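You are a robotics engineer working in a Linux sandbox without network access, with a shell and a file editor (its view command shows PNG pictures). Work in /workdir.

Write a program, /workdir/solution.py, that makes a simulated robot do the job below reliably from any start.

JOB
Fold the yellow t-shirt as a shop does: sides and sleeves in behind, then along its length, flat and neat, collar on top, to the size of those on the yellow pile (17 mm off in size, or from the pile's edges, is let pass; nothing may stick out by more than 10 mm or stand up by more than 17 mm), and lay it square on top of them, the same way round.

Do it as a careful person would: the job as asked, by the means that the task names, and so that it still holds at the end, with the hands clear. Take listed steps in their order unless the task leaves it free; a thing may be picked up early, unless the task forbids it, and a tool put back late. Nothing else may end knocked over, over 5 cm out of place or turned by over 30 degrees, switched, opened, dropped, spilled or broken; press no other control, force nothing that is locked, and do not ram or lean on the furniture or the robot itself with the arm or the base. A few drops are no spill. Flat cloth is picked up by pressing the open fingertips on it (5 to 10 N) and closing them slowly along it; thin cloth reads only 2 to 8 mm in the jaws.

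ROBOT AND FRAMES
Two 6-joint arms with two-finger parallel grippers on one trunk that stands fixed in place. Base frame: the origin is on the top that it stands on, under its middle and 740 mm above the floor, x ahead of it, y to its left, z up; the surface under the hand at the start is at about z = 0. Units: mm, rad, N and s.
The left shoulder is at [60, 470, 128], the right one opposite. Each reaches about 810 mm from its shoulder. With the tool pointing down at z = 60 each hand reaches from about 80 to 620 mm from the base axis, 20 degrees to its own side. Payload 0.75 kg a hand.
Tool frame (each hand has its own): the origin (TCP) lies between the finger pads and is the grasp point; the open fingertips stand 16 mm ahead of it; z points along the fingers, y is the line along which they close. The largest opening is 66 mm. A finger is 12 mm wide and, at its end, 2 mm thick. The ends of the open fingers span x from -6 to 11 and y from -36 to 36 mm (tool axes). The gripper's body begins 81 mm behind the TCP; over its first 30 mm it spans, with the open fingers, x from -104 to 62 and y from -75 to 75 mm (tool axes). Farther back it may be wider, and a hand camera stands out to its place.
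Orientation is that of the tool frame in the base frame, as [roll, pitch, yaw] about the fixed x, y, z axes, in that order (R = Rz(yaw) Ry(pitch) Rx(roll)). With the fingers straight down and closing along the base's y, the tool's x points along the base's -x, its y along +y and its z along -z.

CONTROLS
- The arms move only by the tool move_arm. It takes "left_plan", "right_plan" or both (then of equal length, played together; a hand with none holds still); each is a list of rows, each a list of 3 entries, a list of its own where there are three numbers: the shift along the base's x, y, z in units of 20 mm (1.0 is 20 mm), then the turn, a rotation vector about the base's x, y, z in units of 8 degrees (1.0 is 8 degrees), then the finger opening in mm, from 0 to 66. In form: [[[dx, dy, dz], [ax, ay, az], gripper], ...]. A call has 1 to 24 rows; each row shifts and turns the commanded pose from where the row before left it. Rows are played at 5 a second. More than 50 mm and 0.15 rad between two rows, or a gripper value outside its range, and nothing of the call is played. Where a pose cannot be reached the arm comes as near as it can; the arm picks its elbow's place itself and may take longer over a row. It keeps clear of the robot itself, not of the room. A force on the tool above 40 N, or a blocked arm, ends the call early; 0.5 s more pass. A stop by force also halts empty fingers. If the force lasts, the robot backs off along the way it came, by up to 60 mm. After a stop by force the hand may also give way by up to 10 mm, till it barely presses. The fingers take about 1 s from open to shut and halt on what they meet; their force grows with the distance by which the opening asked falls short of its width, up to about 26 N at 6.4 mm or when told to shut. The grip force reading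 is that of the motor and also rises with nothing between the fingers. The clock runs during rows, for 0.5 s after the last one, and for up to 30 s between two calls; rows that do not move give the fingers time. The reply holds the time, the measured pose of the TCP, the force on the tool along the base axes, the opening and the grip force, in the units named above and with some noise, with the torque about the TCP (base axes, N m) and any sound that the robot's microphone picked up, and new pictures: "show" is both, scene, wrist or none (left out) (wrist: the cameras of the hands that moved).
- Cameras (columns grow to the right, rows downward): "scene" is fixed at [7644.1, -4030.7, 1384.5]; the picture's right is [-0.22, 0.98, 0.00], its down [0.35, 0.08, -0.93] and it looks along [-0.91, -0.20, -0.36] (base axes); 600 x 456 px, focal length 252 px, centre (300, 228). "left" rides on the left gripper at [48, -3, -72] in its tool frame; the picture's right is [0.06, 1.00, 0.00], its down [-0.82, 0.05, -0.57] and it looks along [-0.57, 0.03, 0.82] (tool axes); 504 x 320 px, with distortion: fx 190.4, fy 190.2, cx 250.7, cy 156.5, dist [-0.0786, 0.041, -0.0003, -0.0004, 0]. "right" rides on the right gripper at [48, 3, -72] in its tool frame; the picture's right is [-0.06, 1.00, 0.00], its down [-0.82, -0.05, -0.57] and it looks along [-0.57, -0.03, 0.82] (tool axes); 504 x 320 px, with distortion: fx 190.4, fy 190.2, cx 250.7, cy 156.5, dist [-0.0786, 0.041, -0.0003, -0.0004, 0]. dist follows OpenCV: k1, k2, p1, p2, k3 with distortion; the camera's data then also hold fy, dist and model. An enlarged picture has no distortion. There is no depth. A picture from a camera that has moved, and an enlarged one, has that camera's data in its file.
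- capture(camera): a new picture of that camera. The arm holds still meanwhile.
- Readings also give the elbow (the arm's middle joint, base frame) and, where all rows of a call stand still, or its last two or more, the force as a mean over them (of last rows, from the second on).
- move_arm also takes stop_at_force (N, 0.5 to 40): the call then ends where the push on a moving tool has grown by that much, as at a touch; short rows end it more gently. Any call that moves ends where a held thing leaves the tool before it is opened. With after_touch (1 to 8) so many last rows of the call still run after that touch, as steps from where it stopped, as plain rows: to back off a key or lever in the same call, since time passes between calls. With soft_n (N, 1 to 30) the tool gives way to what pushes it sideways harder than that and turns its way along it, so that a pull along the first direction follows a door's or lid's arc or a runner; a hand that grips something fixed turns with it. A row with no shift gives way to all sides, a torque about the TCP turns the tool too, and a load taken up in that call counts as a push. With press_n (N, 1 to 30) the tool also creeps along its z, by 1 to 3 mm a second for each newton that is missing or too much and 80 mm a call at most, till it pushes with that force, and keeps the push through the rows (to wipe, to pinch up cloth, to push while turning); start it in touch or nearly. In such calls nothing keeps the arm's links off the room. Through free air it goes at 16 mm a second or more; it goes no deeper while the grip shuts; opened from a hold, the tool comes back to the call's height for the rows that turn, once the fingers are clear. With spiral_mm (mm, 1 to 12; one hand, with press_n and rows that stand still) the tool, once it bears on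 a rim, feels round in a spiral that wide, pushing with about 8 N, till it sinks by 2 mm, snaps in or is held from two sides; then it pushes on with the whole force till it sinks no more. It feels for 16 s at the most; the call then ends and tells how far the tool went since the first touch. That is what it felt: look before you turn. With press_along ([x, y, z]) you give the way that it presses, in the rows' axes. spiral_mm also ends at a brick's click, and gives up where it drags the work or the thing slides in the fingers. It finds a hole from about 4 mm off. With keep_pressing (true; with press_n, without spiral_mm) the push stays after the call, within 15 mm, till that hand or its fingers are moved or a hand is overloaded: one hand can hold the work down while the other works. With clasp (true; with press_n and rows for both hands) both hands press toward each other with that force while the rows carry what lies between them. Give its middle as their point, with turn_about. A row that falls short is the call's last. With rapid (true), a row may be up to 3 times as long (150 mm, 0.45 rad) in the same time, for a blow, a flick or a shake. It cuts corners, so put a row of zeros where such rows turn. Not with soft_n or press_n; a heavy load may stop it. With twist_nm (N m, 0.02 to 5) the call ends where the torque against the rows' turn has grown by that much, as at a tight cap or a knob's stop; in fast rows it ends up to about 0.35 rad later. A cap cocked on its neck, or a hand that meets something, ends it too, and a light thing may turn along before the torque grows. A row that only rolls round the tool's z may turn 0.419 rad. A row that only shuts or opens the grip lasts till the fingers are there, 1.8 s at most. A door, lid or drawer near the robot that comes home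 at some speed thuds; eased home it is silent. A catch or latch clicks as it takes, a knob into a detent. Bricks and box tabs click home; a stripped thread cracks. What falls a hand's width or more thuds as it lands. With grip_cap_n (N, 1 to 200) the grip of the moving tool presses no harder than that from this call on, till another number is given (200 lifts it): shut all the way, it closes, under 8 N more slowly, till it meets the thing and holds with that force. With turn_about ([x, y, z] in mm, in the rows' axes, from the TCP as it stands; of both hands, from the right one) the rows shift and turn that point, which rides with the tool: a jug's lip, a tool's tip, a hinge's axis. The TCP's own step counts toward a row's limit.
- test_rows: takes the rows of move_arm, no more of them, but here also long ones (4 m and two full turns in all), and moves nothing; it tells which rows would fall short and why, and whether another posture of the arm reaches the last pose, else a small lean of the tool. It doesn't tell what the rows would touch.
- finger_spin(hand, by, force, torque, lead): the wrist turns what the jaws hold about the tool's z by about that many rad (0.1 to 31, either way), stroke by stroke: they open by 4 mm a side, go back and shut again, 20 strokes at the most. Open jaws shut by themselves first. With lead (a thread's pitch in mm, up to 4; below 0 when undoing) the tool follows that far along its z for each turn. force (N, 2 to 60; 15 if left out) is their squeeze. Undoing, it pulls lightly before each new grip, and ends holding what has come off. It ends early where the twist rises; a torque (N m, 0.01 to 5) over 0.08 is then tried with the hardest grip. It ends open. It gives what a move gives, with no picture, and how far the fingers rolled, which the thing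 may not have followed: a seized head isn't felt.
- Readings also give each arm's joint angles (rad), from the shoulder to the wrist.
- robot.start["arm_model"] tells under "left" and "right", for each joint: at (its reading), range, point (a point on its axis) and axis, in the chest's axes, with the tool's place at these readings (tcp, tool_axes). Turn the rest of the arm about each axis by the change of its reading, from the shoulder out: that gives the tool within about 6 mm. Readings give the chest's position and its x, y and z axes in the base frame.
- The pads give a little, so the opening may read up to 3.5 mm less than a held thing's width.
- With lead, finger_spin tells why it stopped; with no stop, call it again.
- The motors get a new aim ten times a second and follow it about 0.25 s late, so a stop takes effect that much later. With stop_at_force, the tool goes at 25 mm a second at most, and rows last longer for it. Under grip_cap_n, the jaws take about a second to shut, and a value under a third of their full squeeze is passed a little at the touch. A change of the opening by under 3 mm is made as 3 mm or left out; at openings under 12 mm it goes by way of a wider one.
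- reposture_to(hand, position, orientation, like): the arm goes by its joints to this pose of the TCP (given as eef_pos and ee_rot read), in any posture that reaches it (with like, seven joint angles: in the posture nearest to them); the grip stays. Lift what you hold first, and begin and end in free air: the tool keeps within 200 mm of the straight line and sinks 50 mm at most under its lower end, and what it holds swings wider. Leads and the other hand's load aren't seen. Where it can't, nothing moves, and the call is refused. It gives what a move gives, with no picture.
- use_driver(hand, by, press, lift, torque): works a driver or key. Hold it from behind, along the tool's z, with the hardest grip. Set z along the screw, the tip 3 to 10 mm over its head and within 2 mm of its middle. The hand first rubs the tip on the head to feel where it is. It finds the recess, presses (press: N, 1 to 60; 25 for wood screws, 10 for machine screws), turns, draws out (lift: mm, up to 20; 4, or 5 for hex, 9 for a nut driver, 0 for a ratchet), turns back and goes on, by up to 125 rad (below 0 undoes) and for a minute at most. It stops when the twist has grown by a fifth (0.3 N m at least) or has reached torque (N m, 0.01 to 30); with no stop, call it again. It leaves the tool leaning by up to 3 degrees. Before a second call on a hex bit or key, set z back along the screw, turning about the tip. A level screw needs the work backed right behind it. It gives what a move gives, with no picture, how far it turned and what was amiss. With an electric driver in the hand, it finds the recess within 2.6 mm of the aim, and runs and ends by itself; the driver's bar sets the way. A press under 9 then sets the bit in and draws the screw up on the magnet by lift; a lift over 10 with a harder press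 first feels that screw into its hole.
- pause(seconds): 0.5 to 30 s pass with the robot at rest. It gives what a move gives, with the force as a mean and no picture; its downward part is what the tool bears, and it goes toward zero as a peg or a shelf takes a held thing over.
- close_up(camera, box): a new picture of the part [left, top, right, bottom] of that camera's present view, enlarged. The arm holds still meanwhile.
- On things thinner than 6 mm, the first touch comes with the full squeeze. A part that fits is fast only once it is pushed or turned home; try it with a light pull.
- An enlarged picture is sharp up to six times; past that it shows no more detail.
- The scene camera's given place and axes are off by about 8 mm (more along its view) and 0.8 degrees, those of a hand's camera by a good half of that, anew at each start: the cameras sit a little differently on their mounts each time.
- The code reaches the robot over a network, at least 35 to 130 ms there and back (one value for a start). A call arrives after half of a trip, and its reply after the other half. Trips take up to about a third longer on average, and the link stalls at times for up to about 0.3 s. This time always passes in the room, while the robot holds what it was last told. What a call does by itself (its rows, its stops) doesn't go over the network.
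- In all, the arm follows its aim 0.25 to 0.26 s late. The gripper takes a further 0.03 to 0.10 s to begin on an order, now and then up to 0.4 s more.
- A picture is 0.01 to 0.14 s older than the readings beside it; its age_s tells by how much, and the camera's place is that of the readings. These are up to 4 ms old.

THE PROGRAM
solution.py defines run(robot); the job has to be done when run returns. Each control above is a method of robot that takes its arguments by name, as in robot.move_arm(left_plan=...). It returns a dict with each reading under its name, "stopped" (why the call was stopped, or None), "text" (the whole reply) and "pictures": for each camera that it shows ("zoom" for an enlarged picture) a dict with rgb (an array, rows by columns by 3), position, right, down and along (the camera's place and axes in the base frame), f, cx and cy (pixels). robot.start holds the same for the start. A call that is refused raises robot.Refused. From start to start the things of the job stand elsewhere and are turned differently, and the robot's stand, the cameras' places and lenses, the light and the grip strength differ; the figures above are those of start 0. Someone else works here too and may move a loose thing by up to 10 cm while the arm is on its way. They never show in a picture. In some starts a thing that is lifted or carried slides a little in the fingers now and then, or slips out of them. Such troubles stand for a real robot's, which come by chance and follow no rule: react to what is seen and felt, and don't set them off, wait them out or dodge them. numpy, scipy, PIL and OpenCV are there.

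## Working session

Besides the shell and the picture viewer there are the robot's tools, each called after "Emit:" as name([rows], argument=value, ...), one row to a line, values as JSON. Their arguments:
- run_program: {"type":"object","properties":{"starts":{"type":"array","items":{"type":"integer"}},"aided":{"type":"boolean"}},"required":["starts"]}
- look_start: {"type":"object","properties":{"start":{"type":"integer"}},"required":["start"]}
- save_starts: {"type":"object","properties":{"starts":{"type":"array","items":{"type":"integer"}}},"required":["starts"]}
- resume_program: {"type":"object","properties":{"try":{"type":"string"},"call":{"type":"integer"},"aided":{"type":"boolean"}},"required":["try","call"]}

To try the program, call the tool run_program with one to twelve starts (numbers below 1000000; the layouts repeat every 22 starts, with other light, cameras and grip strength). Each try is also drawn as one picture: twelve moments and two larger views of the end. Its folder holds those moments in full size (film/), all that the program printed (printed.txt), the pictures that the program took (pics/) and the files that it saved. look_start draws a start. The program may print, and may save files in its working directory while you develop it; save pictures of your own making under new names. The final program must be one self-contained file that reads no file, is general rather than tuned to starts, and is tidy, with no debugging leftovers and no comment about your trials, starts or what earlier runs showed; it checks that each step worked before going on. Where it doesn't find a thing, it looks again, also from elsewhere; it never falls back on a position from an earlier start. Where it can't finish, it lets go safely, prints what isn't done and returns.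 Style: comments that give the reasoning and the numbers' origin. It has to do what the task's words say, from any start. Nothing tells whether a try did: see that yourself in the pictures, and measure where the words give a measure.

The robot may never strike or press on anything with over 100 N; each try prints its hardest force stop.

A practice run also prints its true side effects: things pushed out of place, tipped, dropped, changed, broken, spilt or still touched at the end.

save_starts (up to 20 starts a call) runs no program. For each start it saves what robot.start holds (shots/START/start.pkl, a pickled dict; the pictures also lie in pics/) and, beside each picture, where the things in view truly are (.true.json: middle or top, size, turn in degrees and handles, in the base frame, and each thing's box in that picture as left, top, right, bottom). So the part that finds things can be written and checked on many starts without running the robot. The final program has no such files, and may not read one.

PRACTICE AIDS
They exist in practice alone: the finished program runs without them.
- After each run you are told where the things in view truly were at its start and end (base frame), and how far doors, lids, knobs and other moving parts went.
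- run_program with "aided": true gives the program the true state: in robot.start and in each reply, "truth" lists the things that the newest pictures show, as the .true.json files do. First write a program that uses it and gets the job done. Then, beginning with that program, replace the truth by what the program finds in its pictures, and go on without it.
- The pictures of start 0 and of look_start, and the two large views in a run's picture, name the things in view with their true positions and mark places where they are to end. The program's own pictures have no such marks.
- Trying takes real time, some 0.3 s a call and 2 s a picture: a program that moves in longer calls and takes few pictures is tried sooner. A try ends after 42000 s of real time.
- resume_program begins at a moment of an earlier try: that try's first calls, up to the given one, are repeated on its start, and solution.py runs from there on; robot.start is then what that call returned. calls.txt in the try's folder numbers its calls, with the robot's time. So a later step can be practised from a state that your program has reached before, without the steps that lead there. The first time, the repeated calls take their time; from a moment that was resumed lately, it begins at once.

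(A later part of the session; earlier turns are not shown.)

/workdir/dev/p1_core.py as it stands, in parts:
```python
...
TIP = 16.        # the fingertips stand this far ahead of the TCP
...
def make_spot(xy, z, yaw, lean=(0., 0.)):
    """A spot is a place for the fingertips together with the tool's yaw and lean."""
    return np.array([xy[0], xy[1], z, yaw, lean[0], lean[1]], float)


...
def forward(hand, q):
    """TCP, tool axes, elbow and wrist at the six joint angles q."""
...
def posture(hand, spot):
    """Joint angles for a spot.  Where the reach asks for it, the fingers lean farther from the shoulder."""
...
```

View /workdir/runs/017_start101/film.png

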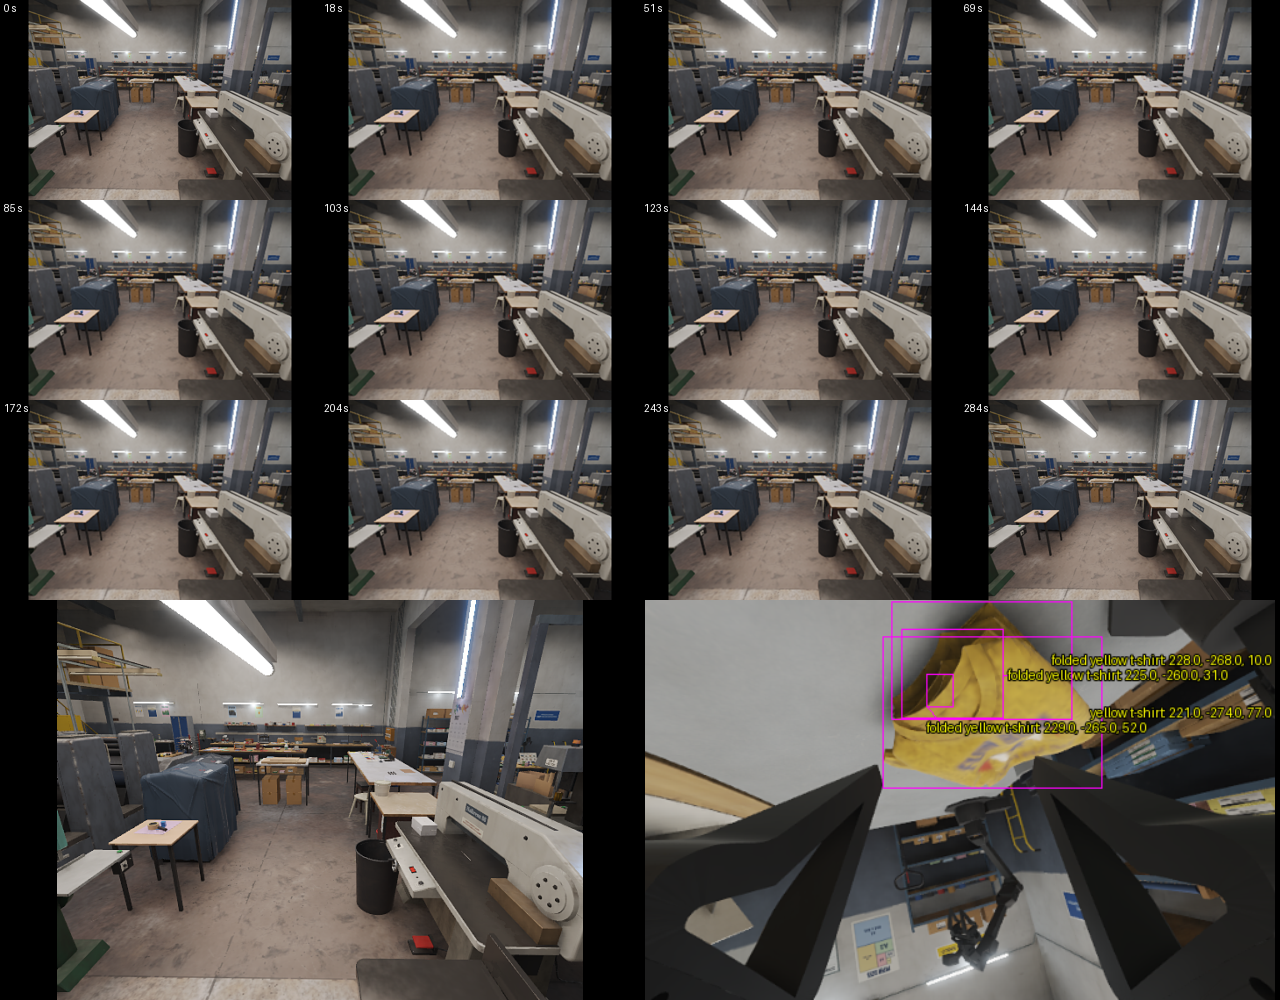

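```bash
cd /workdir/runs; for s in 13 35 57 79 101 123 145 167 189 211 233 255; do echo "=========== $s"; grep -v '^#' 017_start$s/log.txt | grep -v "^   way\|^cal\|^ \[ *-\?[0-9]*\.[0-9]" | awk '/^(spare|final spare|strip)/{getline a; getline b; if ($1!="spare" || seen) print $0, a, b; keep=$0 a b; next} /^  smooth/{if(!seen)print keep; seen=1; print; next} /^(two|yoke|packet|on pile|pile local|nudged local|TIGHT)/{print substr($0,1,60)} /^(side|smooth|half|pile open|nudged open)/{print substr($0,1,28)}' | sed 's/\. */ /g; s/  */ /g' | tr '\n' ';' ; echo; done
```

```text
=========== 13
two0 open 0 9 top 29 0 centre [341 0, 94 0, 5 0] [[580 0, 19;yoke [137 47 134 94] -11 822227225617816 0 5547471;side0 open 0 82 top 28 0 cen;TIGHT arms 295 pole 95 intrusion 6 joints 0 34;side1 open 0 73 top 35 0 cen;side2 open 0 63 top 35 0 cen;side3 open 0 63 top 35 0 cen;side4 open 0 64 top 35 0 cen;spare [137 47 134 94] -11 7 [ 2 54 94 108 97 79 57 32 27 21 14 7 -0 ] [-14 -8 -2 4 6 6 7 7 5 4 0 -4 -7 ]; smooth left 1 120 0 199 44;smooth0 open 0 62 top 36 0 c;spare [137 47 134 94] -11 7 [ 5 49 68 81 70 63 51 32 27 22 15 8 -0 ] [-17 -10 -3 3 4 4 5 5 4 3 -1 -2 -6 ]; smooth left 1 120 0 172 44;smooth1 open 0 58 top 39 0 c;final spare [137 47 134 94] -11 7 [-1 11 31 48 42 42 36 28 26 21 15 9 1 ] [-16 -10 -3 3 5 5 5 5 5 4 -0 -2 -6 ];strip [141 95 156 49] -14 1 [-18 -7 20 30 26 29 19 15 14 10 6 1 -6 ] [ 4 9 14 19 19 20 18 17 16 14 9 6 1 ];half {'right': (array([431 9;half open 0 59 top 38 0 cent;half {'right': (array([434 1;half open 0 35 top 37 0 cent;packet [ -4 01 -128 45] [212 06 135 99] [216 07 264 44];TIGHT arms 76 pole -0 intrusion 0 joints 0 36;TIGHT arms 75 pole -0 intrusion 0 joints 0 21;TIGHT arms 75 pole 1 intrusion 0 joints 0 22;TIGHT arms 111 pole 195 intrusion 24 joints 0 02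;pile open 0 54 top 101 0 cen;on pile [[-212 08 -94 64];pile local [[ -49 2 213 94];nudged open 0 55 top 101 0 c;on pile [[-237 76 -100 76];nudged local [[ -49 2 213 94];
=========== 35
two0 open 0 89 top 33 0 centre [340 0, 88 0, 5 0] [[580 0, 1;yoke [136 44 126 29] -12 701155466905973 0 9309345;side0 open 0 83 top 32 0 cen;TIGHT arms 300 pole 75 intrusion 6 joints 0 33;side1 open 0 65 top 39 0 cen;side2 open 0 58 top 41 0 cen;spare [136 44 126 29] -11 7 [ 2 7 12 13 15 17 18 18 17 14 11 7 2 ] [-4 -1 0 2 5 10 8 9 12 17 12 8 0 ]; smooth left 1 235 0 110 44;smooth0 open 0 55 top 41 0 c;spare [136 44 126 29] -11 7 [-3 5 8 8 5 -1 -3 -4 -5 1 3 3 0 ] [-5 -2 -0 2 4 10 10 10 11 15 15 11 3 ]; smooth right -1 315 0 107 44;smooth1 open 0 52 top 41 0 c;final spare [136 44 126 29] -11 7 [-1 5 8 7 5 -1 -3 -3 -3 3 6 6 3 ] [ -3 -0 1 2 3 1 -1 -7 -18 -18 -20 -19 -20 ];strip [135 76 123 04] -9 5 [ -3 6 7 6 2 -3 -7 -9 -11 -5 -4 -5 -8 ] [ -4 -1 1 5 5 5 3 -3 -11 -10 -11 -8 -8 ];half {'right': (array([415 3;TIGHT arms 32 pole -3 intrusion 0 joints 0 50;half open 0 28 top 49 0 cent;packet [ -1 19 -103 76] [214 94 103 98] [216 13 207 74];TIGHT arms 42 pole -1 intrusion 0 joints 0 23;TIGHT arms 42 pole -1 intrusion 0 joints -0 01;TIGHT arms 44 pole -1 intrusion 0 joints 0 02;pile open 0 35 top 112 0 cen;on pile [[-171 55 -134 65];pile local [[-215 22 -34 02];nudged open 0 37 top 107 0 c;on pile [[-172 58 -125 66];nudged local [[-203 14 -16 27];
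=========== 57
two0 open 0 89 top 31 0 centre [339 0, 87 0, 6 0] [[589 0, 1;yoke [139 79 127 97] -11 616612205889801 0 8424497;side0 open 0 78 top 31 0 cen;side1 open 0 68 top 36 0 cen;TIGHT arms 428 pole 153 intrusion 6 joints 0 59;side2 open 0 59 top 38 0 cen;side3 open 0 52 top 46 0 cen;spare [139 79 127 97] -11 5 [-8 -5 -2 2 1 5 7 6 5 4 5 31 26 ] [ -1 -1 -0 1 2 4 5 5 1 -3 -6 -8 -12 ]; smooth left 1 360 0 117 44;smooth0 open 0 51 top 46 0 c;spare [139 79 127 97] -11 5 [ -9 -4 -0 3 -0 4 4 2 -2 -8 -21 4 -8 ] [-5 -3 -1 2 3 8 9 9 6 3 3 3 0 ]; smooth right -1 220 0 101 33;smooth1 open 0 49 top 46 0 c;final spare [139 79 127 97] -11 5 [ -9 -4 -2 2 -0 4 4 2 -2 -6 -18 6 -5 ] [ -1 0 0 -3 -8 -13 -13 -13 -9 -5 -2 1 -3 ];strip [140 49 131 43] -11 9 [-12 -7 -5 -0 -3 1 2 -0 -3 -8 -20 5 -5 ] [ 3 4 3 -1 -5 -11 -11 -11 -8 -4 -1 2 -2 ];half {'right': (array([400 7;TIGHT arms 35 pole 3 intrusion 0 joints 0 02;half open 0 3 top 47 0 centr;packet [ 4 39 -104 68] [226 88 112 76] [222 49 217 44];TIGHT arms 75 pole 7 intrusion 0 joints 0 37;TIGHT arms 106 pole 194 intrusion 25 joints 0 01;pile open 0 28 top 109 0 cen;on pile [[-125 85 -108 37];pile local [[ -85 06 91 81];nudged open 0 29 top 106 0 c;on pile [[-128 33 -122 34];nudged local [[ -92 73 76 41];
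=========== 79
two0 open 0 9 top 39 0 centre [341 0, 93 0, 5 0] [[580 0, 19;yoke [138 6 135 15] -12 760822342862536 0 96330726;side0 open 0 83 top 36 0 cen;TIGHT arms 297 pole 119 intrusion 6 joints 0 18;side1 open 0 63 top 38 0 cen;side2 open 0 64 top 38 0 cen;side3 open 0 65 top 38 0 cen;side4 open 0 64 top 38 0 cen;spare [138 6 135 15] -12 4 [17 65 94 94 88 77 46 28 20 14 10 6 -2 ] [-5 -3 -0 1 6 9 10 11 11 10 7 -1 -7 ]; smooth left 1 115 0 186 44;smooth0 open 0 61 top 38 0 c;spare [138 6 135 15] -12 4 [10 41 45 47 48 49 33 22 19 13 10 5 -2 ] [-6 -3 -1 1 6 10 12 12 13 12 10 5 -4 ]; smooth left 1 160 0 140 44;smooth1 open 0 56 top 38 0 c;final spare [138 6 135 15] -12 4 [-8 4 31 33 27 21 6 7 9 9 8 5 0 ] [-5 -2 0 2 6 10 12 13 13 12 9 5 -4 ];strip [141 49 148 28] -15 0 [-17 -6 23 24 20 15 -4 6 8 9 10 7 7 ] [ 6 8 9 9 13 15 15 15 14 13 8 3 -8 ];half {'right': (array([421 4;half open 0 57 top 38 0 cent;half {'right': (array([418 2;half open 0 32 top 43 0 cent;packet [ 4 24 -113 66] [218 09 122 44] [213 85 236 1 ];TIGHT arms 79 pole 25 intrusion 0 joints -0 04;pile open 0 34 top 96 0 cent;on pile [[-109 -123 19];pile local [[ -79 99 103 57];nudged open 0 35 top 91 0 ce;on pile [[-120 27 -125 23];nudged local [[ -88 46 102 46];
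=========== 101
two0 open 0 91 top 28 0 centre [342 0, 93 0, 5 0] [[578 0, 2;yoke [136 32 131 37] -12 303239089820245 1 1194462;side0 open 0 81 top 45 0 cen;TIGHT arms 303 pole 83 intrusion 6 joints 0 18;side1 open 0 63 top 42 0 cen;side2 open 0 51 top 42 0 cen;spare [136 32 131 37] -11 6 [ -6 -3 -1 -1 1 3 2 4 3 1 -3 -8 -10 ] [-15 -9 -2 2 5 9 10 9 6 0 -8 -12 -29 ]; smooth right -1 220 0 102 34;smooth0 open 0 48 top 41 0 c;spare [136 32 131 37] -11 6 [-4 -1 0 1 4 6 4 6 5 3 -0 -4 -7 ] [-16 -12 -8 -7 -9 -11 -12 -13 -15 -14 -15 -18 -27 ]; smooth left 1 225 0 97 25;smooth1 open 0 47 top 40 0 c;final spare [136 32 131 37] -11 6 [ -5 -1 -1 -2 -3 -5 -11 -12 -13 -9 -9 -10 -10 ] [-16 -11 -6 -3 -4 -4 -4 -7 -9 -10 -12 -15 -23 ];strip [136 68 133 13] -12 0 [ -7 -2 -2 -3 -4 -6 -12 -13 -13 -9 -9 -10 -9 ] [-15 -9 -4 -2 -3 -3 -4 -7 -9 -9 -12 -15 -23 ];half {'right': (array([376 6;half open 0 25 top 52 0 cent;packet [ 3 3 -96 64] [216 18 96 11] [212 88 192 75];TIGHT arms 75 pole 18 intrusion 0 joints -0 05;pile open 0 29 top 103 0 cen;on pile [[-113 58 -99 97];pile local [[ -84 18 92 28];nudged open 0 31 top 107 0 c;on pile [[-112 6 -113 93];nudged local [[ -79 07 84 81];
=========== 123
two0 open 0 86 top 34 0 centre [340 0, 93 0, 6 0] [[583 0, 1;yoke [143 28 129 24] -10 085183922220551 1 5390278;side0 open 0 73 top 33 0 cen;side1 open 0 58 top 45 0 cen;side2 open 0 51 top 45 0 cen;spare [143 28 129 24] -11 0 [-1 4 8 9 12 13 14 13 9 4 -1 -1 -3 ] [-15 -9 -8 -5 -4 0 1 -0 -2 -4 -6 -8 -13 ]; smooth left 1 205 0 106 42;smooth0 open 0 47 top 45 0 c;spare [143 28 129 24] -11 0 [ -4 -4 -6 -9 -15 -18 -16 -14 -8 -5 -1 -0 -0 ] [-10 -7 -6 -5 -3 2 1 3 2 -1 -3 -4 -6 ];final spare [143 28 129 24] -11 0 [ -4 -4 -6 -9 -15 -18 -16 -14 -8 -5 -1 -0 -0 ] [-10 -7 -6 -5 -3 2 1 3 2 -1 -3 -4 -6 ];strip [142 45 124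 94] -10 7 [ -1 1 -2 -6 -11 -14 -13 -11 -5 -2 2 2 2 ] [-15 -11 -10 -8 -6 -2 -2 -0 -1 -4 -5 -7 -9 ];half {'right': (array([400 7;TIGHT arms 36 pole 6 intrusion 0 joints 0 03;half open 0 28 top 66 0 cent;packet [ -0 31 -94 92] [229 94 92] [229 31 189 84];TIGHT arms 80 pole 25 intrusion 0 joints -0 18;TIGHT arms 116 pole 143 intrusion 0 joints -0 20;TIGHT arms 115 pole 162 intrusion 0 joints -0 30;pile open 0 19 top 98 0 cent;on pile [[-105 05 -93 98];pile local [[ 69 78 107 32];nudged open 0 19 top 98 0 ce;on pile [[-108 96 -93 51];nudged local [[ 71 55 108 26];
=========== 145
two0 open 0 92 top 32 0 centre [341 0, 90 0, 5 0] [[591 0, 1;yoke [135 11 128 56] -12 249801765679308 0 8675582;side0 open 0 85 top 30 0 cen;TIGHT arms 297 pole 102 intrusion 6 joints 0 33;side1 open 0 66 top 28 0 cen;side2 open 0 59 top 32 0 cen;spare [135 11 128 56] -11 5 [13 20 17 15 18 20 22 21 18 14 8 5 1 ] [-6 -1 5 8 13 14 16 17 15 12 9 4 -0 ]; smooth left 1 174 23076923076923 111 44;smooth0 open 0 54 top 34 0 c;spare [135 11 128 56] -11 5 [-19 -1 -9 -18 -18 -16 -10 -4 0 2 5 6 7 ] [-4 2 9 12 15 17 19 20 18 17 12 8 3 ]; smooth right -1 235 0 112 44;smooth1 open 0 5 top 35 0 ce;final spare [135 11 128 56] -11 5 [-19 -1 -9 -18 -18 -16 -10 -4 0 2 5 6 7 ] [ 4 7 7 6 -0 -11 -14 -14 -16 -9 -6 -3 -2 ];strip [132 66 116 45] -8 3 [-13 8 1 -12 -13 -15 -11 -7 -4 -2 -1 -2 -2 ] [ -5 -1 1 -1 -7 -14 -14 -14 -12 -4 1 5 7 ];half {'right': (array([ 53 4;TIGHT arms 76 pole 4 intrusion 0 joints 0 18;TIGHT arms 75 pole 4 intrusion 0 joints 0 05;TIGHT arms 79 pole 3 intrusion 0 joints 0 08;TIGHT arms 79 pole 3 intrusion 0 joints 0 08;half open 0 58 top 29 0 cent;half {'right': (array([ 45 5;TIGHT arms 75 pole -4 intrusion 0 joints 0 16;TIGHT arms 75 pole -4 intrusion 0 joints 0 03;TIGHT arms 77 pole -7 intrusion 0 joints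 0 04;TIGHT arms 77 pole -7 intrusion 0 joints 0 04;half open 0 59 top 29 0 cent;packet [ -1 29 -107 08] [433 106 66] [434 29 213 74];TIGHT arms 15 pole 7 intrusion 0 joints 0 41;TIGHT arms 11 pole 7 intrusion 0 joints 0 24;TIGHT arms 19 pole 8 intrusion 0 joints 0 27;TIGHT arms 33 pole 11 intrusion 0 joints -0 30;TIGHT arms 77 pole 21 intrusion 0 joints -0 30;TIGHT arms 223 pole 195 intrusion 0 joints -0 30;TIGHT arms 243 pole 195 intrusion 0 joints -0 30;pile open 0 14 top 108 0 cen;on pile [[-105 09 -90 58];pile local [[104 68 214 22];nudged open 0 14 top 108 0 c;on pile [[-107 65 -92 56];nudged local [[104 68 214 22];
=========== 167
two0 open 0 91 top 29 0 centre [343 0, 84 0, 5 0] [[575 0, 1;yoke [139 03 115 71] -10 392985251986122 0 60776687;side0 open 0 86 top 28 0 cen;TIGHT arms 286 pole 83 intrusion 6 joints 0 34;side1 open 0 66 top 33 0 cen;side2 open 0 56 top 41 0 cen;spare [139 03 115 71] -10 1 [-10 -6 -4 -0 1 3 6 7 11 13 11 5 6 ] [-1 2 5 7 8 16 16 16 17 16 14 10 3 ]; smooth right -1 255 0 108 44;smooth0 open 0 53 top 40 0 c;spare [139 03 115 71] -10 1 [-9 -5 -1 3 5 8 10 12 15 16 13 7 9 ] [ -1 -1 0 -0 -3 -6 -15 -15 -13 -5 1 3 2 ]; smooth left 1 290 0 108 44;smooth1 open 0 53 top 40 0 c;final spare [139 03 115 71] -10 1 [ -6 -4 -3 -1 -0 -1 -2 -5 -5 -6 -9 -10 0 ] [-4 -1 2 4 4 4 -1 0 3 10 13 14 10 ];strip [139 44 118 ] -11 9 [-7 -4 -2 0 2 3 2 0 1 1 -2 -1 10 ] [-4 -1 2 2 2 0 -6 -5 -4 2 5 5 1 ];half {'right': (array([ 51 5;TIGHT arms 75 pole 2 intrusion 0 joints 0 22;TIGHT arms 75 pole 2 intrusion 0 joints 0 10;TIGHT arms 75 pole 5 intrusion 0 joints 0 11;TIGHT arms 75 pole 5 intrusion 0 joints 0 11;half open 0 55 top 37 0 cent;half {'right': (array([ 46 0;TIGHT arms 75 pole -3 intrusion 0 joints 0 22;TIGHT arms 75 pole -3 intrusion 0 joints 0 10;TIGHT arms 77 pole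 -4 intrusion 0 joints 0 10;TIGHT arms 77 pole -4 intrusion 0 joints 0 10;half open 0 56 top 36 0 cent;packet [ -3 17 -100 95] [423 05 101 62] [426 22 202 58];TIGHT arms 32 pole 2 intrusion 0 joints 0 27;TIGHT arms 31 pole 2 intrusion 0 joints 0 08;TIGHT arms 33 pole 2 intrusion 0 joints 0 10;TIGHT arms 54 pole 6 intrusion 0 joints -0 30;TIGHT arms 103 pole 18 intrusion 0 joints -0 30;pile open 0 34 top 100 0 cen;on pile [[-151 82 -133 41];pile local [[-172 09 -23 55];nudged open 0 34 top 100 0 c;on pile [[-152 16 -131 37];nudged local [[-172 09 -23 55];
=========== 189
two0 open 0 85 top 34 0 centre [342 0, 96 0, 6 0] [[578 0, 1;yoke [144 19 134 02] -11 075026207906854 1 523046;side0 open 0 74 top 35 0 cen;TIGHT arms 238 pole 110 intrusion 12 joints 0 49;side1 open 0 57 top 36 0 cen;side2 open 0 57 top 36 0 cen;side3 open 0 52 top 38 0 cen;spare [144 19 134 02] -11 4 [-17 -6 3 9 10 15 16 16 11 5 -2 5 8 ] [-2 -0 5 7 11 10 9 4 -1 -3 -7 -7 -8 ]; smooth left 1 220 0 108 44;smooth0 open 0 48 top 38 0 c;spare [144 19 134 02] -11 4 [-20 -17 -15 -16 -21 -25 -23 -23 -19 -13 -7 3 7 ] [-2 0 5 6 11 10 10 6 1 -1 -3 -2 -2 ]; smooth right -1 185 0 102 35;smooth1 open 0 45 top 39 0 c;final spare [144 19 134 02] -11 4 [-20 -16 -14 -15 -20 -24 -22 -22 -19 -13 -7 3 7 ] [ -5 -6 -7 -8 -11 -14 -14 -12 -10 -8 -6 6 3 ];strip [142 92 127 7 ] -10 6 [-14 -10 -9 -10 -15 -20 -19 -19 -17 -11 -6 5 8 ] [-11 -11 -12 -13 -16 -18 -18 -15 -13 -10 -8 5 1 ];half {'right': (array([ 56 8;half open 0 47 top 37 0 cent;half {'right': (array([ 52 4;half open 0 49 top 36 0 cent;packet [ 4 42 -96 07] [418 05 96 72] [413 63 192 79];TIGHT arms 76 pole 7 intrusion 0 joints 0 25;TIGHT arms 75 pole 7 intrusion 0 joints 0 06;TIGHT arms 78 pole 5 intrusion 0 joints 0 08;TIGHT arms 88 pole 28 intrusion 0 joints -0 30;TIGHT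 arms 111 pole 24 intrusion 0 joints -0 30;TIGHT arms 195 pole 203 intrusion 0 joints -0 30;TIGHT arms 199 pole 203 intrusion 0 joints -0 30;pile open 0 17 top 91 0 cent;on pile [[-105 64 -89 27];pile local [[ 143 63 34 47];nudged open 0 17 top 91 0 ce;on pile [[-112 54 -91 08];nudged local [[ 143 63 34 47];
=========== 211
two0 open 0 94 top 37 0 centre [340 0, 90 0, 4 0] [[591 0, 2;yoke [136 28 127 86] -11 493604686234187 0 8269576;side0 open 0 86 top 31 0 cen;TIGHT arms 318 pole 141 intrusion 6 joints 0 16;side1 open 0 66 top 31 0 cen;side2 open 0 55 top 31 0 cen;spare [136 28 127 86] -11 0 [ 8 10 11 10 10 10 13 11 10 10 7 0 -6 ] [-11 -6 -0 3 8 10 11 12 11 5 1 -1 -8 ]; smooth left 1 175 4 102 33;smooth0 open 0 54 top 31 0 c;spare [136 28 127 86] -11 0 [-4 6 1 -2 -4 -6 -1 2 5 7 8 2 -3 ] [-9 -3 3 6 10 12 13 13 11 5 2 -0 -5 ]; smooth right -1 220 0 105 40;smooth1 open 0 52 top 37 0 c;final spare [136 28 127 86] -11 0 [-3 5 4 1 1 2 8 10 12 13 13 7 1 ] [ -9 -6 -2 -3 -6 -10 -12 -13 -12 -12 -9 -8 -9 ];strip [136 67 129 86] -9 6 [ -9 2 -1 -4 -5 -5 -0 2 3 3 3 -5 -11 ] [-6 -2 2 2 -0 -4 -4 -4 -3 -1 2 3 2 ];half {'right': (array([ 53 0;TIGHT arms 75 pole 5 intrusion 0 joints 0 21;TIGHT arms 75 pole 5 intrusion 0 joints 0 09;TIGHT arms 78 pole 6 intrusion 0 joints 0 11;TIGHT arms 78 pole 6 intrusion 0 joints 0 11;half open 0 56 top 31 0 cent;half {'right': (array([ 45 6;TIGHT arms 75 pole -1 intrusion 0 joints 0 19;TIGHT arms 75 pole -1 intrusion 0 joints 0 06;TIGHT arms 78 pole -2 intrusion 0 joints 0 07;TIGHT arms 78 pole -2 intrusion 0 joints 0 07;half open 0 57 top 31 0 cent;packet [ -5 14 -106 79] [421 06 103 45] [426 2 210 24];TIGHT arms 86 pole 22 intrusion 113 joints -0 40;TIGHT arms 96 pole 168 intrusion 71 joints -0 09;TIGHT arms 93 pole 168 intrusion 76 joints -0 13;pile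 open 0 39 top 94 0 cent;on pile [[-139 35 -107 53];pile local [[-170 8 67 75];nudged open 0 4 top 95 0 cen;on pile [[-142 93 -93 08];nudged local [[-157 2 78 38];
=========== 233
two0 open 0 89 top 35 0 centre [343 0, 96 0, 6 0] [[590 0, 2;yoke [139 82 139 84] -12 856376284417347 0 7587628;side0 open 0 82 top 37 0 cen;TIGHT arms 283 pole 86 intrusion 7 joints 0 34;side1 open 0 64 top 33 0 cen;side2 open 0 56 top 36 0 cen;spare [139 82 139 84] -12 3 [-11 -6 -1 3 4 8 12 15 16 18 17 13 6 ] [-7 -3 2 4 7 9 14 15 14 13 10 2 -3 ]; smooth left 1 305 0 109 44;smooth0 open 0 53 top 36 0 c;spare [139 82 139 84] -12 3 [ -9 -5 -2 -2 -4 -5 -6 -8 -13 -12 -9 -5 3 ] [-5 -2 3 5 7 10 14 16 15 13 9 1 -4 ]; smooth right -1 260 0 107 44;smooth1 open 0 48 top 36 0 c;final spare [139 82 139 84] -12 3 [-11 -6 -3 -2 -4 -5 -6 -7 -11 -10 -6 -3 5 ] [ -7 -3 -4 -4 -8 -11 -19 -19 -19 -18 -11 -8 -6 ];strip [139 84 139 95] -11 6 [-12 -7 -4 -4 -5 -7 -8 -10 -15 -14 -11 -7 -0 ] [ -6 -2 -2 -3 -6 -10 -16 -16 -15 -14 -7 -4 -2 ];half {'right': (array([ 57 0;half open 0 29 top 48 0 cent;packet [232 79 -98 22] [444 09 98 49] [211 3 196 71];pile open 0 43 top 94 0 cent;on pile [[-192 45 -87 7 ];pile local [[-132 83 230 64];nudged open 0 44 top 94 0 ce;on pile [[-216 88 -89 6 ];nudged local [[-132 83 230 64];
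=========== 255
two0 open 0 84 top 35 0 centre [343 0, 99 0, 6 0] [[577 0, 1;yoke [142 34 141 07] -11 421529792462747 0 48887697;side0 open 0 73 top 36 0 cen;TIGHT arms 224 pole 118 intrusion 12 joints 0 47;side1 open 0 59 top 42 0 cen;side2 open 0 51 top 42 0 cen;spare [142 34 141 07] -12 1 [-3 -2 0 1 2 2 4 6 4 -1 -9 -4 5 ] [ -4 2 3 6 6 5 4 2 -2 -6 -13 -19 -24 ]; smooth left 1 293 0 92 15;smooth0 open 0 51 top 42 0 c;spare [142 34 141 07] -12 1 [ -5 -3 -0 1 1 -0 -0 -1 -2 -8 -21 1 14 ] [ -4 2 3 5 4 4 3 1 -3 -7 -9 -16 -15 ]; smooth left 1 395 0 105 40;smooth1 open 0 5 top 42 0 ce;final spare [142 34 141 07] -12 1 [ -5 -2 0 1 2 1 1 -0 -1 -8 -25 -28 -11 ] [ -4 2 3 5 6 5 5 3 1 -5 -7 -13 -11 ];strip [142 42 141 45] -13 0 [ -5 -2 1 3 3 3 3 3 2 -5 -21 -21 -5 ] [ -4 1 2 3 3 3 2 0 -3 -8 -11 -17 -17 ];half {'right': (array([ 47 6;TIGHT arms 75 pole 4 intrusion 0 joints 0 27;TIGHT arms 75 pole 4 intrusion 0 joints 0 15;TIGHT arms 80 pole 1 intrusion 0 joints 0 17;TIGHT arms 80 pole 1 intrusion 0 joints 0 17;half open 0 52 top 40 0 cent;half {'right': (array([ 46 7;TIGHT arms 75 pole 4 intrusion 0 joints 0 26;TIGHT arms 75 pole 4 intrusion 0 joints 0 14;TIGHT arms 79 pole 1 intrusion 0 joints 0 16;TIGHT arms 79 pole 1 intrusion 0 joints 0 16;half open 0 53 top 38 0 cent;packet [ -4 47 -105 06] [424 98 98 19] [429 45 203 25];TIGHT arms 38 pole 8 intrusion 0 joints 0 01;TIGHT arms 83 pole 25 intrusion 112 joints -0 36;TIGHT arms 109 pole 174 intrusion 87 joints -0 18;TIGHT arms 107 pole 176 intrusion 83 joints -0 19;pile open 0 43 top 91 0 cent;on pile [[-160 81 -110 61];pile local [[-190 8 62 77];nudged open 0 42 top 90 0 ce;on pile [[-164 31 -105 55];nudged local [[-183 93 56 23];
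```

```bash
cd /workdir/runs; python3 - <<'E'
import cv2,numpy as np
ims=[]
for s in [13,35,57,79,101,123,145,167,189,211,233,255]:
    im=cv2.imread(f'017_start{s}/film.png')[600:880,760:1200].copy(); cv2.putText(im,str(s),(3,16),0,.6,(0,0,255),2); ims.append(im)
cv2.imwrite('/tmp/a.png',np.vstack([np.hstack(ims[i:i+3]) for i in (0,3)]))
E
sed -n 180,200p 017_start13/log.txt | cut -c1-330; sed -n 120,150p 017_start233/log.txt | cut -c1-300
```

```text
half open 0.35 top 37.0 centre [253.0, 130.0, 12.0] [[147.0, 197.0, 2.0], [139.0, 122.0, 3.0], [240.0, 125.0, 24.0], [269.0, 239.0, 1.0]] [151.0, 136.0, 2.0] corners [[167.0, 236.0, 14.0], [123.0, 71.0, 8.0], [315.0, -5.0, 11.0], [355.0, 237.0, 14.0]]
packet [  -4.01 -128.45] [212.06 135.99] [216.07 264.44]
carry {'right': (array([ 29.17, -68.  ]), array([1.31, 0.23, 0.45]), np.float64(0.042558772583834205)), 'left': (array([31.63, 68.  ]), array([ 1.31, -0.03, -0.53]), np.float64(0.4380815756850719))}
#363 t=276.0 wall=2672 rapid |l n=9 [175.3 280.6  97.4] e=[ 1. -2.  7.] w=65.8 Fz=2.1 |r n=9 [135.3  99.8 103.1] e=[ 0. -1. -2.] w=65.7 Fz=6.6
  edge right -2.0 74
  edge left 6.0 74
TIGHT arms 76 pole -0 intrusion 0 joints 0.36
#366 t=277.7 wall=2676  |l n=5 [180.2 228.9  61.9] e=[ 3. -2.  7.] w=46.1 Fz=1.0 |r n=5 [135.6 100.2  54.6] e=[ 3. -1. -0.] w=46.3 Fz=5.1
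TIGHT arms 75 pole -0 intrusion 0 joints 0.21
#369 t=279.9 wall=2722  |l n=13 [171.5 231.    4.3] e=[-27.   6.   5.] w=45.6 Fz=-2.5 |r n=13 [135.  104.9   4.6] e=[-19.   8.  11.] w=39.6 Fz=0.6 STOPPED stopped in row 7 (left hand): the force on the tool passed its limit a
TIGHT arms 75 pole 1 intrusion 0 joints 0.22
#370 t=281.2 wall=2780  |l n=1 [174.4 228.6   6. ] e=[ 3. -2.  2.] w=4.6 Fz=3.0 |r n=1 [135.5 105.3   9.9] e=[1. 0. 5.] w=3.4 Fz=-5.8
pinched {'right': ([135.5, 105.3, 9.9], 3.4), 'left': ([174.4, 228.6, 6.0], 4.6)}
   way 45 0.5 {'right': array([158.44,  94.98,  45.  ,   1.31,   0.15,   0.44]), 'left': array([203.01, 223.89,  45.  ,   1.31,  -0.15,  -0.7 ])}
   way 146.7666322194699 0.8 {'right': array([208.21,  81.94, 146.77,   1.31,   0.15,   0.44]), 'left': array([252.78, 210.86, 146.77,   1.31,  -0.15,  -0.7 ])}
   way 275.1623489993204 1.1 {'right': array([308.32,  55.73, 275.16,   1.31,   0.15,   0.44]), 'left': array([352.89, 184.64, 275.16,   1.31,  -0.15,  -0.7 ])}
   way 275.1623489993204 2.3 {'left': array([ 145.02, -143.33,  275.16,    0.73,   -0.45,   -0.88]), 'right': array([  90.41, -268.33,  275.16,    1.08,    0.19,    0.43])}
#371 t=286.0 wall=2948  |l n=20 [ 147.2 -148.2  268.5] e=[ 2. -5. -7.] w=3.8 Fz=-6.1 |r n=20 [  92.1 -262.2  283.1] e=[1. 6. 8.] w=3.4 Fz=7.3
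hang {'name': 'yellow t-shirt', 'centre': [139.0, -166.0, 97.0], 'corners': [[139.0, -17.0, 2.0], [17.0, -96.0, 10.0], [86.0, -294.0, 270.0], [303.0, -64.0, 2.0]], 'top_z': 301.0, 'own_corners': [[115.0, -147.0, 268.0], [86.0, -246.0, 288.0], [139.0, -132.0, 25.0], [267.0, -85.0, 1.0]], 'lies_open': 0.3, 'neck': [93.0, -48.0, 2.
   way 245.1623489993204 2.2 {'left': array([ 152.09, -147.09,  245.16,    1.08,   -0.19,   -1.21]), 'right': array([  97.47, -272.08,  245.16,    1.08,    0.19,    0.43])}
   way 189.95039731953787 1.9 {'left': array([ 216.99, -181.6 ,  189.95,    0.73,   -0.32,   -0.66]), 'right': array([ 162.37, -306.59,  189.95,    1.08,    0.19,    0.43])}
final spare [139.82 139.84] -12.3 
 [-11.  -6.  -3.  -2.  -4.  -5.  -6.  -7. -11. -10.  -6.  -3.   5.] 
 [ -7.  -3.  -4.  -4.  -8. -11. -19. -19. -19. -18. -11.  -8.  -6.]
strip [139.84 139.95] -11.6 
 [-12.  -7.  -4.  -4.  -5.  -7.  -8. -10. -15. -14. -11.  -7.  -0.] 
 [ -6.  -2.  -2.  -3.  -6. -10. -16. -16. -15. -14.  -7.  -4.  -2.]
half {'right': (array([ 57.03, -68.  ]), array([1.37, 0.2 , 0.46]), np.float64(0.01641388421874674)), 'left': (array([50.21, 68.  ]), array([ 1.37, -0.  , -0.53]), np.float64(0.5175013850753462))}
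#249 t=210.3 wall=2145 rapid |l n=8 [179.7 248.3  90. ] e=[-3. -3.  1.] w=66.0 Fz=-0.6 |r n=8 [163.7  68.   98.6] e=[ 2.  2. -4.] w=65.6 Fz=-1.5
  edge right -2.0 74
  edge left 0.0 74
#252 t=212.1 wall=2149  |l n=5 [181.  201.5  42.7] e=[-1.  1.  5.] w=44.4 Fz=1.5 |r n=5 [161.3  68.4  36.9] e=[ 2.  2. -1.] w=44.0 Fz=5.5
#255 t=213.9 wall=2182  |l n=12 [179.2 202.1   4.2] e=[-23.   6.   7.] w=45.2 Fz=-0.7 |r n=12 [157.8  67.    3.9] e=[-22.   4.  11.] w=38.0 Fz=-1.0 STOPPED stopped in row 6 (left hand): the force on the tool passed its limit a
#256 t=214.8 wall=2221  |l n=1 [180.9 199.6   5.5] e=[ 2. -2.  1.] w=1.6 Fz=2.7 |r n=1 [161.8  67.3   7.7] e=[4. 0. 4.] w=3.6 Fz=-3.8
pinched {'right': ([161.8, 67.3, 7.7], 3.6), 'left': ([180.9, 199.6, 5.5], 1.6)}
#257 t=218.2 wall=2370  |l n=14 [536.7 129.4  21.8] e=[-1.  2. -2.] w=1.6 Fz=1.7 |r n=14 [504.8  -2.2  32.2] e=[-1.  2.  8.] w=3.4 Fz=-0.2
#260 t=221.0 wall=2473 rapid |l n=9 [575.5 121.2 133.8] e=[ 3.  1. -5.] w=25.6 Fz=-7.2 |r n=9 [542.8 -10.7 137.9] e=[ 2.  1. -1.] w=26.4 Fz=3.9
#261 t=223.0 wall=2476 rapid |l n=7 [237.9 397.  390.3] e=[11. -3. -1.] w=25.6 Fz=7.5 |r n=7 [ 217.3 -348.5  404. ] e=[15. 10. 12.] w=26.4 Fz=10.1
#262 t=225.6 wall=2480 rapid |l n=9 [368.6 171.  390.2] e=[ 6. -6. -0.] w=65.6 Fz=-16.9 |r n=9 [ 397.4 -117.1  316.1] e=[2. 7. 5.] w=66.0 Fz=-5.4
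#268 t=227.2 wall=2486 rapid |l n=3 [422.7 244.4 388.1] e=[ 5. -2. -2.] w=65.6 Fz=2.9 |r n=3 [480.7 -36.7 163.9] e=[1. 3. 3.] w=66.0 Fz=-3.1
#275 t=229.1 wall=2494 rapid |l n=4 [519.6 179.7 224.4] e=[ 2. -2. -6.] w=65.6 Fz=6.6
half open 0.29 top 48.0 centre [451.0, 78.0, 16.0] [[582.0, 87.0, 16.0], [548.0, 14.0, 17.0], [452.0, 56.0, 14.0], [398.0, 139.0, 26.0]] [545.0, 64.0, 11.0] corners [[382.0, 180.0, 16.0], [353.0, -6.0, 14.0], [551.0, -38.0, 2.0], [592.0, 129.0, 13.0]]
packet [232.79 -98.22] [444.09  98.49] [211.3  196.71]
carry {'right': (array([394.18, -68.  ]), array([ 1.36, -0.  ,  0.5 ]), np.float64(0.2214700172987709)), 'left': (array([403.61,  68.  ]), array([ 4.5 , -0.23, -0.58]), np.float64(0.7408329254293118))}
#278 t=231.7 wall=2499 rapid |l n=8 [228.6 388.1 391.6] e=[ 6. -3. -0.] w=65.6 Fz=8.3
#279 t=234.0 wall=2503 rapid |l n=8 [585.2 170.3  87.2] e=[ 0. -3. -3.] w=65.6 Fz=-1.4 |r n=8 [533.7 -61.8  94.8] e=[-0.  5.  2.] w=66.0 Fz=4.2
  edge right -5.0 74
  edge left -3.0 74
#282 t=235.8 wall=2507  |l n=5 [573.2 113.3  44.8] e=[ -3.   1. -10.] w=54.4 Fz=-0.3 |r n=5 [541.8 -17.3  59.1] e=[1. 2. 4.] w=53.6 Fz=4.2
#285 t=239.3 wall=2639  |l n=14 [556.9 112.8   9.2] e=[ 5. -5. 17.] w=3.6 Fz=0.7 |r n=14 [520.8 -12.2   7. ] e=[ 5.  1. 15.] w=4.0 Fz=3.9
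pinched {'right': ([520.8, -12.2, 7.0], 4.0), 'left': ([556.9, 112.8, 9.2], 3.6)}
   way 45 0.6 {'right': array([510.94, -12.78,  45.  ,   1.36,   0.12,   0.45]), 'left': array([546.42, 118.72,  45.  ,   4.5 ,  -0.12,  -0.45])}
```

View /tmp/a.png

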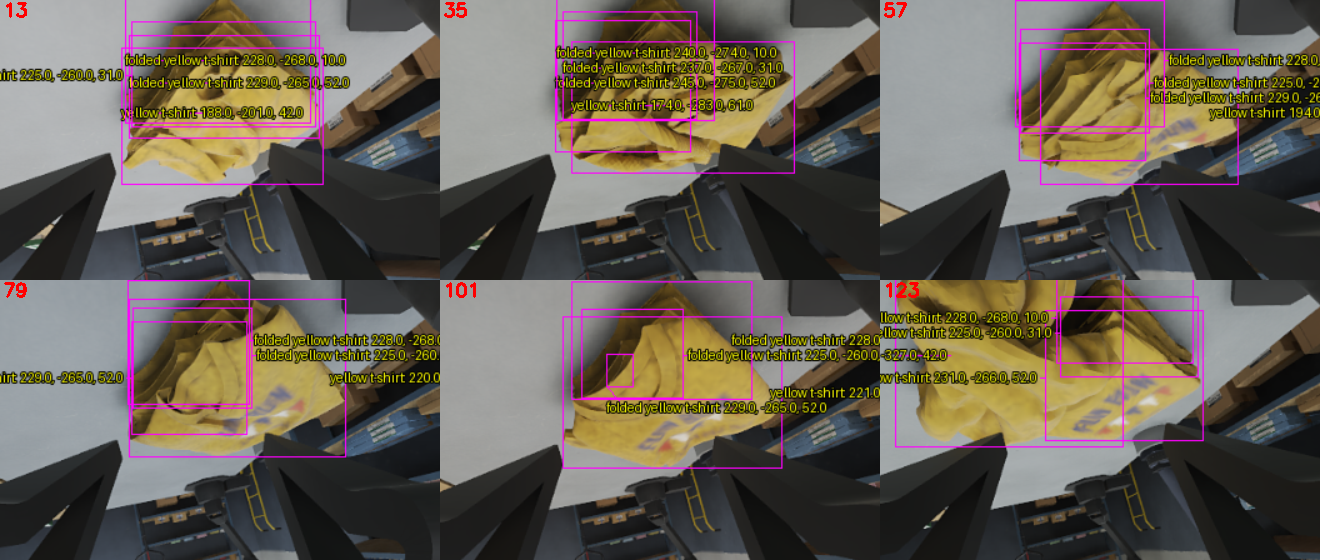

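```bash
cd /workdir/runs; grep -B3 "^pinched.*, 0.0)" 017_start{13,79,57,189}/log.txt | grep -v "edge\|TIGHT" | sed 's/017_start//; s/\/log.txt//' | cut -c1-200 | head -40; cat > /tmp/q.py <<'E'
import sys; sys.path.insert(0,'/workdir/dev')
from off import *
def C(h,q):
    tip=lambda q:(lambda p,r:p+TIP*r[:,2])(*forward(h,q)[:2])
    J=np.array([(tip(q+e*1e-4)-tip(q))/1e-4 for e in np.eye(6)]).T
    return J@np.diag(1/np.array([450e3]*3+[100e3]*3))@J.T
for h,s in (('left',make_spot((179,202),3,1.37,(0,-.53))),('left',make_spot((352,172),3,1.33,(-.23,-.48))),('right',make_spot((158,67),3,1.37,(.2,.46))),('left',make_spot((250,300),3,0)),('left',make_spot((560,200),3,0))):
    c=C(h,posture(h,s)); print(h,s[:2],c[:,2],'stuck N/mm',np.linalg.norm(np.linalg.solve(c,[0,0,1])).round(2))
E
python3 /tmp/q.py
```

```text
13-#145 t=126.6 wall=1422  |l n=5 [584.9 202.7  36.1] e=[ 1. -4. -1.] w=27.4 Fz=0.3 |r n=5 [201.  -71.5  38.3] e=[-1. -3.  1.] w=27.6 Fz=5.6
13-#148 t=129.2 wall=1468  |l n=9 [586.  199.    3.1] e=[ 4.  5. 12.] w=0.0 Fz=9.0 |r n=9 [ 2.045e+02 -5.310e+01  2.000e-01] e=[-0.  3.  5.] w=1.8 Fz=5.1
13:pinched {'left': ([586.0, 199.0, 3.1], 0.0), 'right': ([204.5, -53.1, 0.2], 1.8)}
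--
13-#206 t=168.5 wall=1770  |l n=5 [292.1 304.4  38.4] e=[-2.  2.  1.] w=27.7 Fz=5.3
13-#208 t=170.8 wall=1809  |l n=8 [298.  288.1   2.7] e=[ 6. -2.  5.] w=0.0 Fz=13.7
13:pinched {'left': ([298.0, 288.1, 2.7], 0.0)}
--
13-#232 t=186.9 wall=1890  |l n=5 [294.2 304.4  38.3] e=[-2. -1.  1.] w=28.3 Fz=6.1
13-#234 t=189.2 wall=1929  |l n=8 [300.6 290.6   2.5] e=[ 7. -2.  5.] w=0.0 Fz=16.0
13:pinched {'left': ([300.6, 290.6, 2.5], 0.0)}
--
13-#310 t=236.8 wall=2186  |l n=5 [578.3 118.8  31.1] e=[-2. -2. -7.] w=31.6 Fz=4.7 |r n=5 [556.9 -21.5  30.7] e=[-3. -3. -7.] w=31.6 Fz=0.6
13-#313 t=240.1 wall=2274  |l n=10 [572.1 117.3   6.4] e=[ 6. -3. 15.] w=1.8 Fz=3.7 |r n=10 [554.9 -11.4   9.7] e=[ 7.  4. 20.] w=0.0 Fz=1.7
13:pinched {'right': ([554.9, -11.4, 9.7], 0.0), 'left': ([572.1, 117.3, 6.4], 1.8)}
--
79-#182 t=158.1 wall=1756  |l n=5 [275.3 297.7  38.1] e=[-1. -0.  1.] w=27.6 Fz=5.4
79-#184 t=160.4 wall=1795  |l n=8 [278.9 284.4   2. ] e=[ 5. -1.  5.] w=0.0 Fz=12.5
79:pinched {'left': ([278.9, 284.4, 2.0], 0.0)}
--
79-#209 t=180.1 wall=1882  |l n=5 [281.3 298.4  38.1] e=[-1. -0.  1.] w=28.2 Fz=5.1
79-#211 t=182.5 wall=1922  |l n=8 [286.  285.    2.5] e=[ 6. -1.  5.] w=0.0 Fz=12.9
79:pinched {'left': ([286.0, 285.0, 2.5], 0.0)}
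--
79-#301 t=256.8 wall=2334  |l n=5 [570.8 106.9  34.1] e=[-1. -1. -4.] w=31.6 Fz=3.8 |r n=5 [548.9 -25.   31.8] e=[ 1.  6. -6.] w=32.0 Fz=5.2
79-#304 t=260.2 wall=2440  |l n=10 [562.7 105.5   6.3] e=[ 5. -2. 15.] w=3.2 Fz=3.8 |r n=10 [541.5 -26.8   5.8] e=[ 7.  0. 16.] w=0.0 Fz=3.6
79:pinched {'right': ([541.5, -26.8, 5.8], 0.0), 'left': ([562.7, 105.5, 6.3], 3.2)}
--
189-#291 t=220.8 wall=2205  |l n=5 [180.1 190.4  40.4] e=[1. 0. 3.] w=44.5 Fz=2.2 |r n=5 [169.3  54.4  39.6] e=[2. 0. 2.] w=43.7 Fz=6.2
189-#294 t=222.6 wall=2237  |l n=12 [177.  190.1   4.8] e=[-23.   4.   8.] w=44.2 Fz=-0.2 |r n=12 [165.3  56.4   3.8] e=[-23.   6.  11.] w=37.2 Fz=-1.0 STOPPED stopped in row 6 (left hand): the force 
189-#295 t=223.8 wall=2292  |l n=1 [178.2 188.3   5.4] e=[ 1. -2.  1.] w=0.0 Fz=1.0 |r n=1 [168.2  55.7   4.1] e=[ 3. -1.  0.] w=3.6 Fz=4.2
189:pinched {'right': ([168.2, 55.7, 4.1], 3.6), 'left': ([178.2, 188.3, 5.4], 0.0)}
--
189-#327 t=241.4 wall=2398  |l n=5 [176.6 189.8  39. ] e=[ 1. -1.  1.] w=43.7 Fz=2.4 |r n=5 [162.2  56.8  44.2] e=[1. 2. 6.] w=44.2 Fz=5.6
189-#330 t=243.1 wall=2429  |l n=12 [174.1 191.4   4.6] e=[-22.   5.   7.] w=43.4 Fz=2.4 |r n=12 [160.1  55.8   4. ] e=[-21.   4.  11.] w=44.0 Fz=-1.5 STOPPED stopped in row 5 (left hand): the force o
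189-#331 t=244.3 wall=2477  |l n=1 [176.6 189.2   5. ] e=[ 2. -2.  0.] w=0.0 Fz=2.5 |r n=1 [164.   54.8   3.9] e=[ 4. -1. -0.] w=3.9 Fz=5.8
189:pinched {'right': ([164.0, 54.8, 3.9], 3.9), 'left': ([176.6, 189.2, 5.0], 0.0)}
--
189-#364 t=263.7 wall=2600  |l n=13 [160.4 187.2   4.5] e=[-27.   6.   5.] w=41.4 Fz=-1.0 |r n=13 [154.9  51.2   3.9] e=[-24.   6.   9.] w=41.2 Fz=-1.0 STOPPED stopped in row 7 (left hand): the force 
189-#365 t=264.9 wall=2643  |l n=1 [164.8 185.    6.1] e=[ 4. -2.  2.] w=0.0 Fz=0.5 |r n=1 [158.9  50.3   3.8] e=[ 4. -1. -0.] w=3.4 Fz=1.2
left [179. 202.] [ 0.19 -0.29  0.35] stuck N/mm 11.81
left [352. 172.] [ 0.18 -0.27  0.57] stuck N/mm 2.93
right [158.  67.] [0.05 0.6  1.02] stuck N/mm 2.86
left [250. 300.] [ 0.2  -0.18  0.24] stuck N/mm 6.42
left [560. 200.] [ 0.29 -0.16  0.91] stuck N/mm 1.5
```

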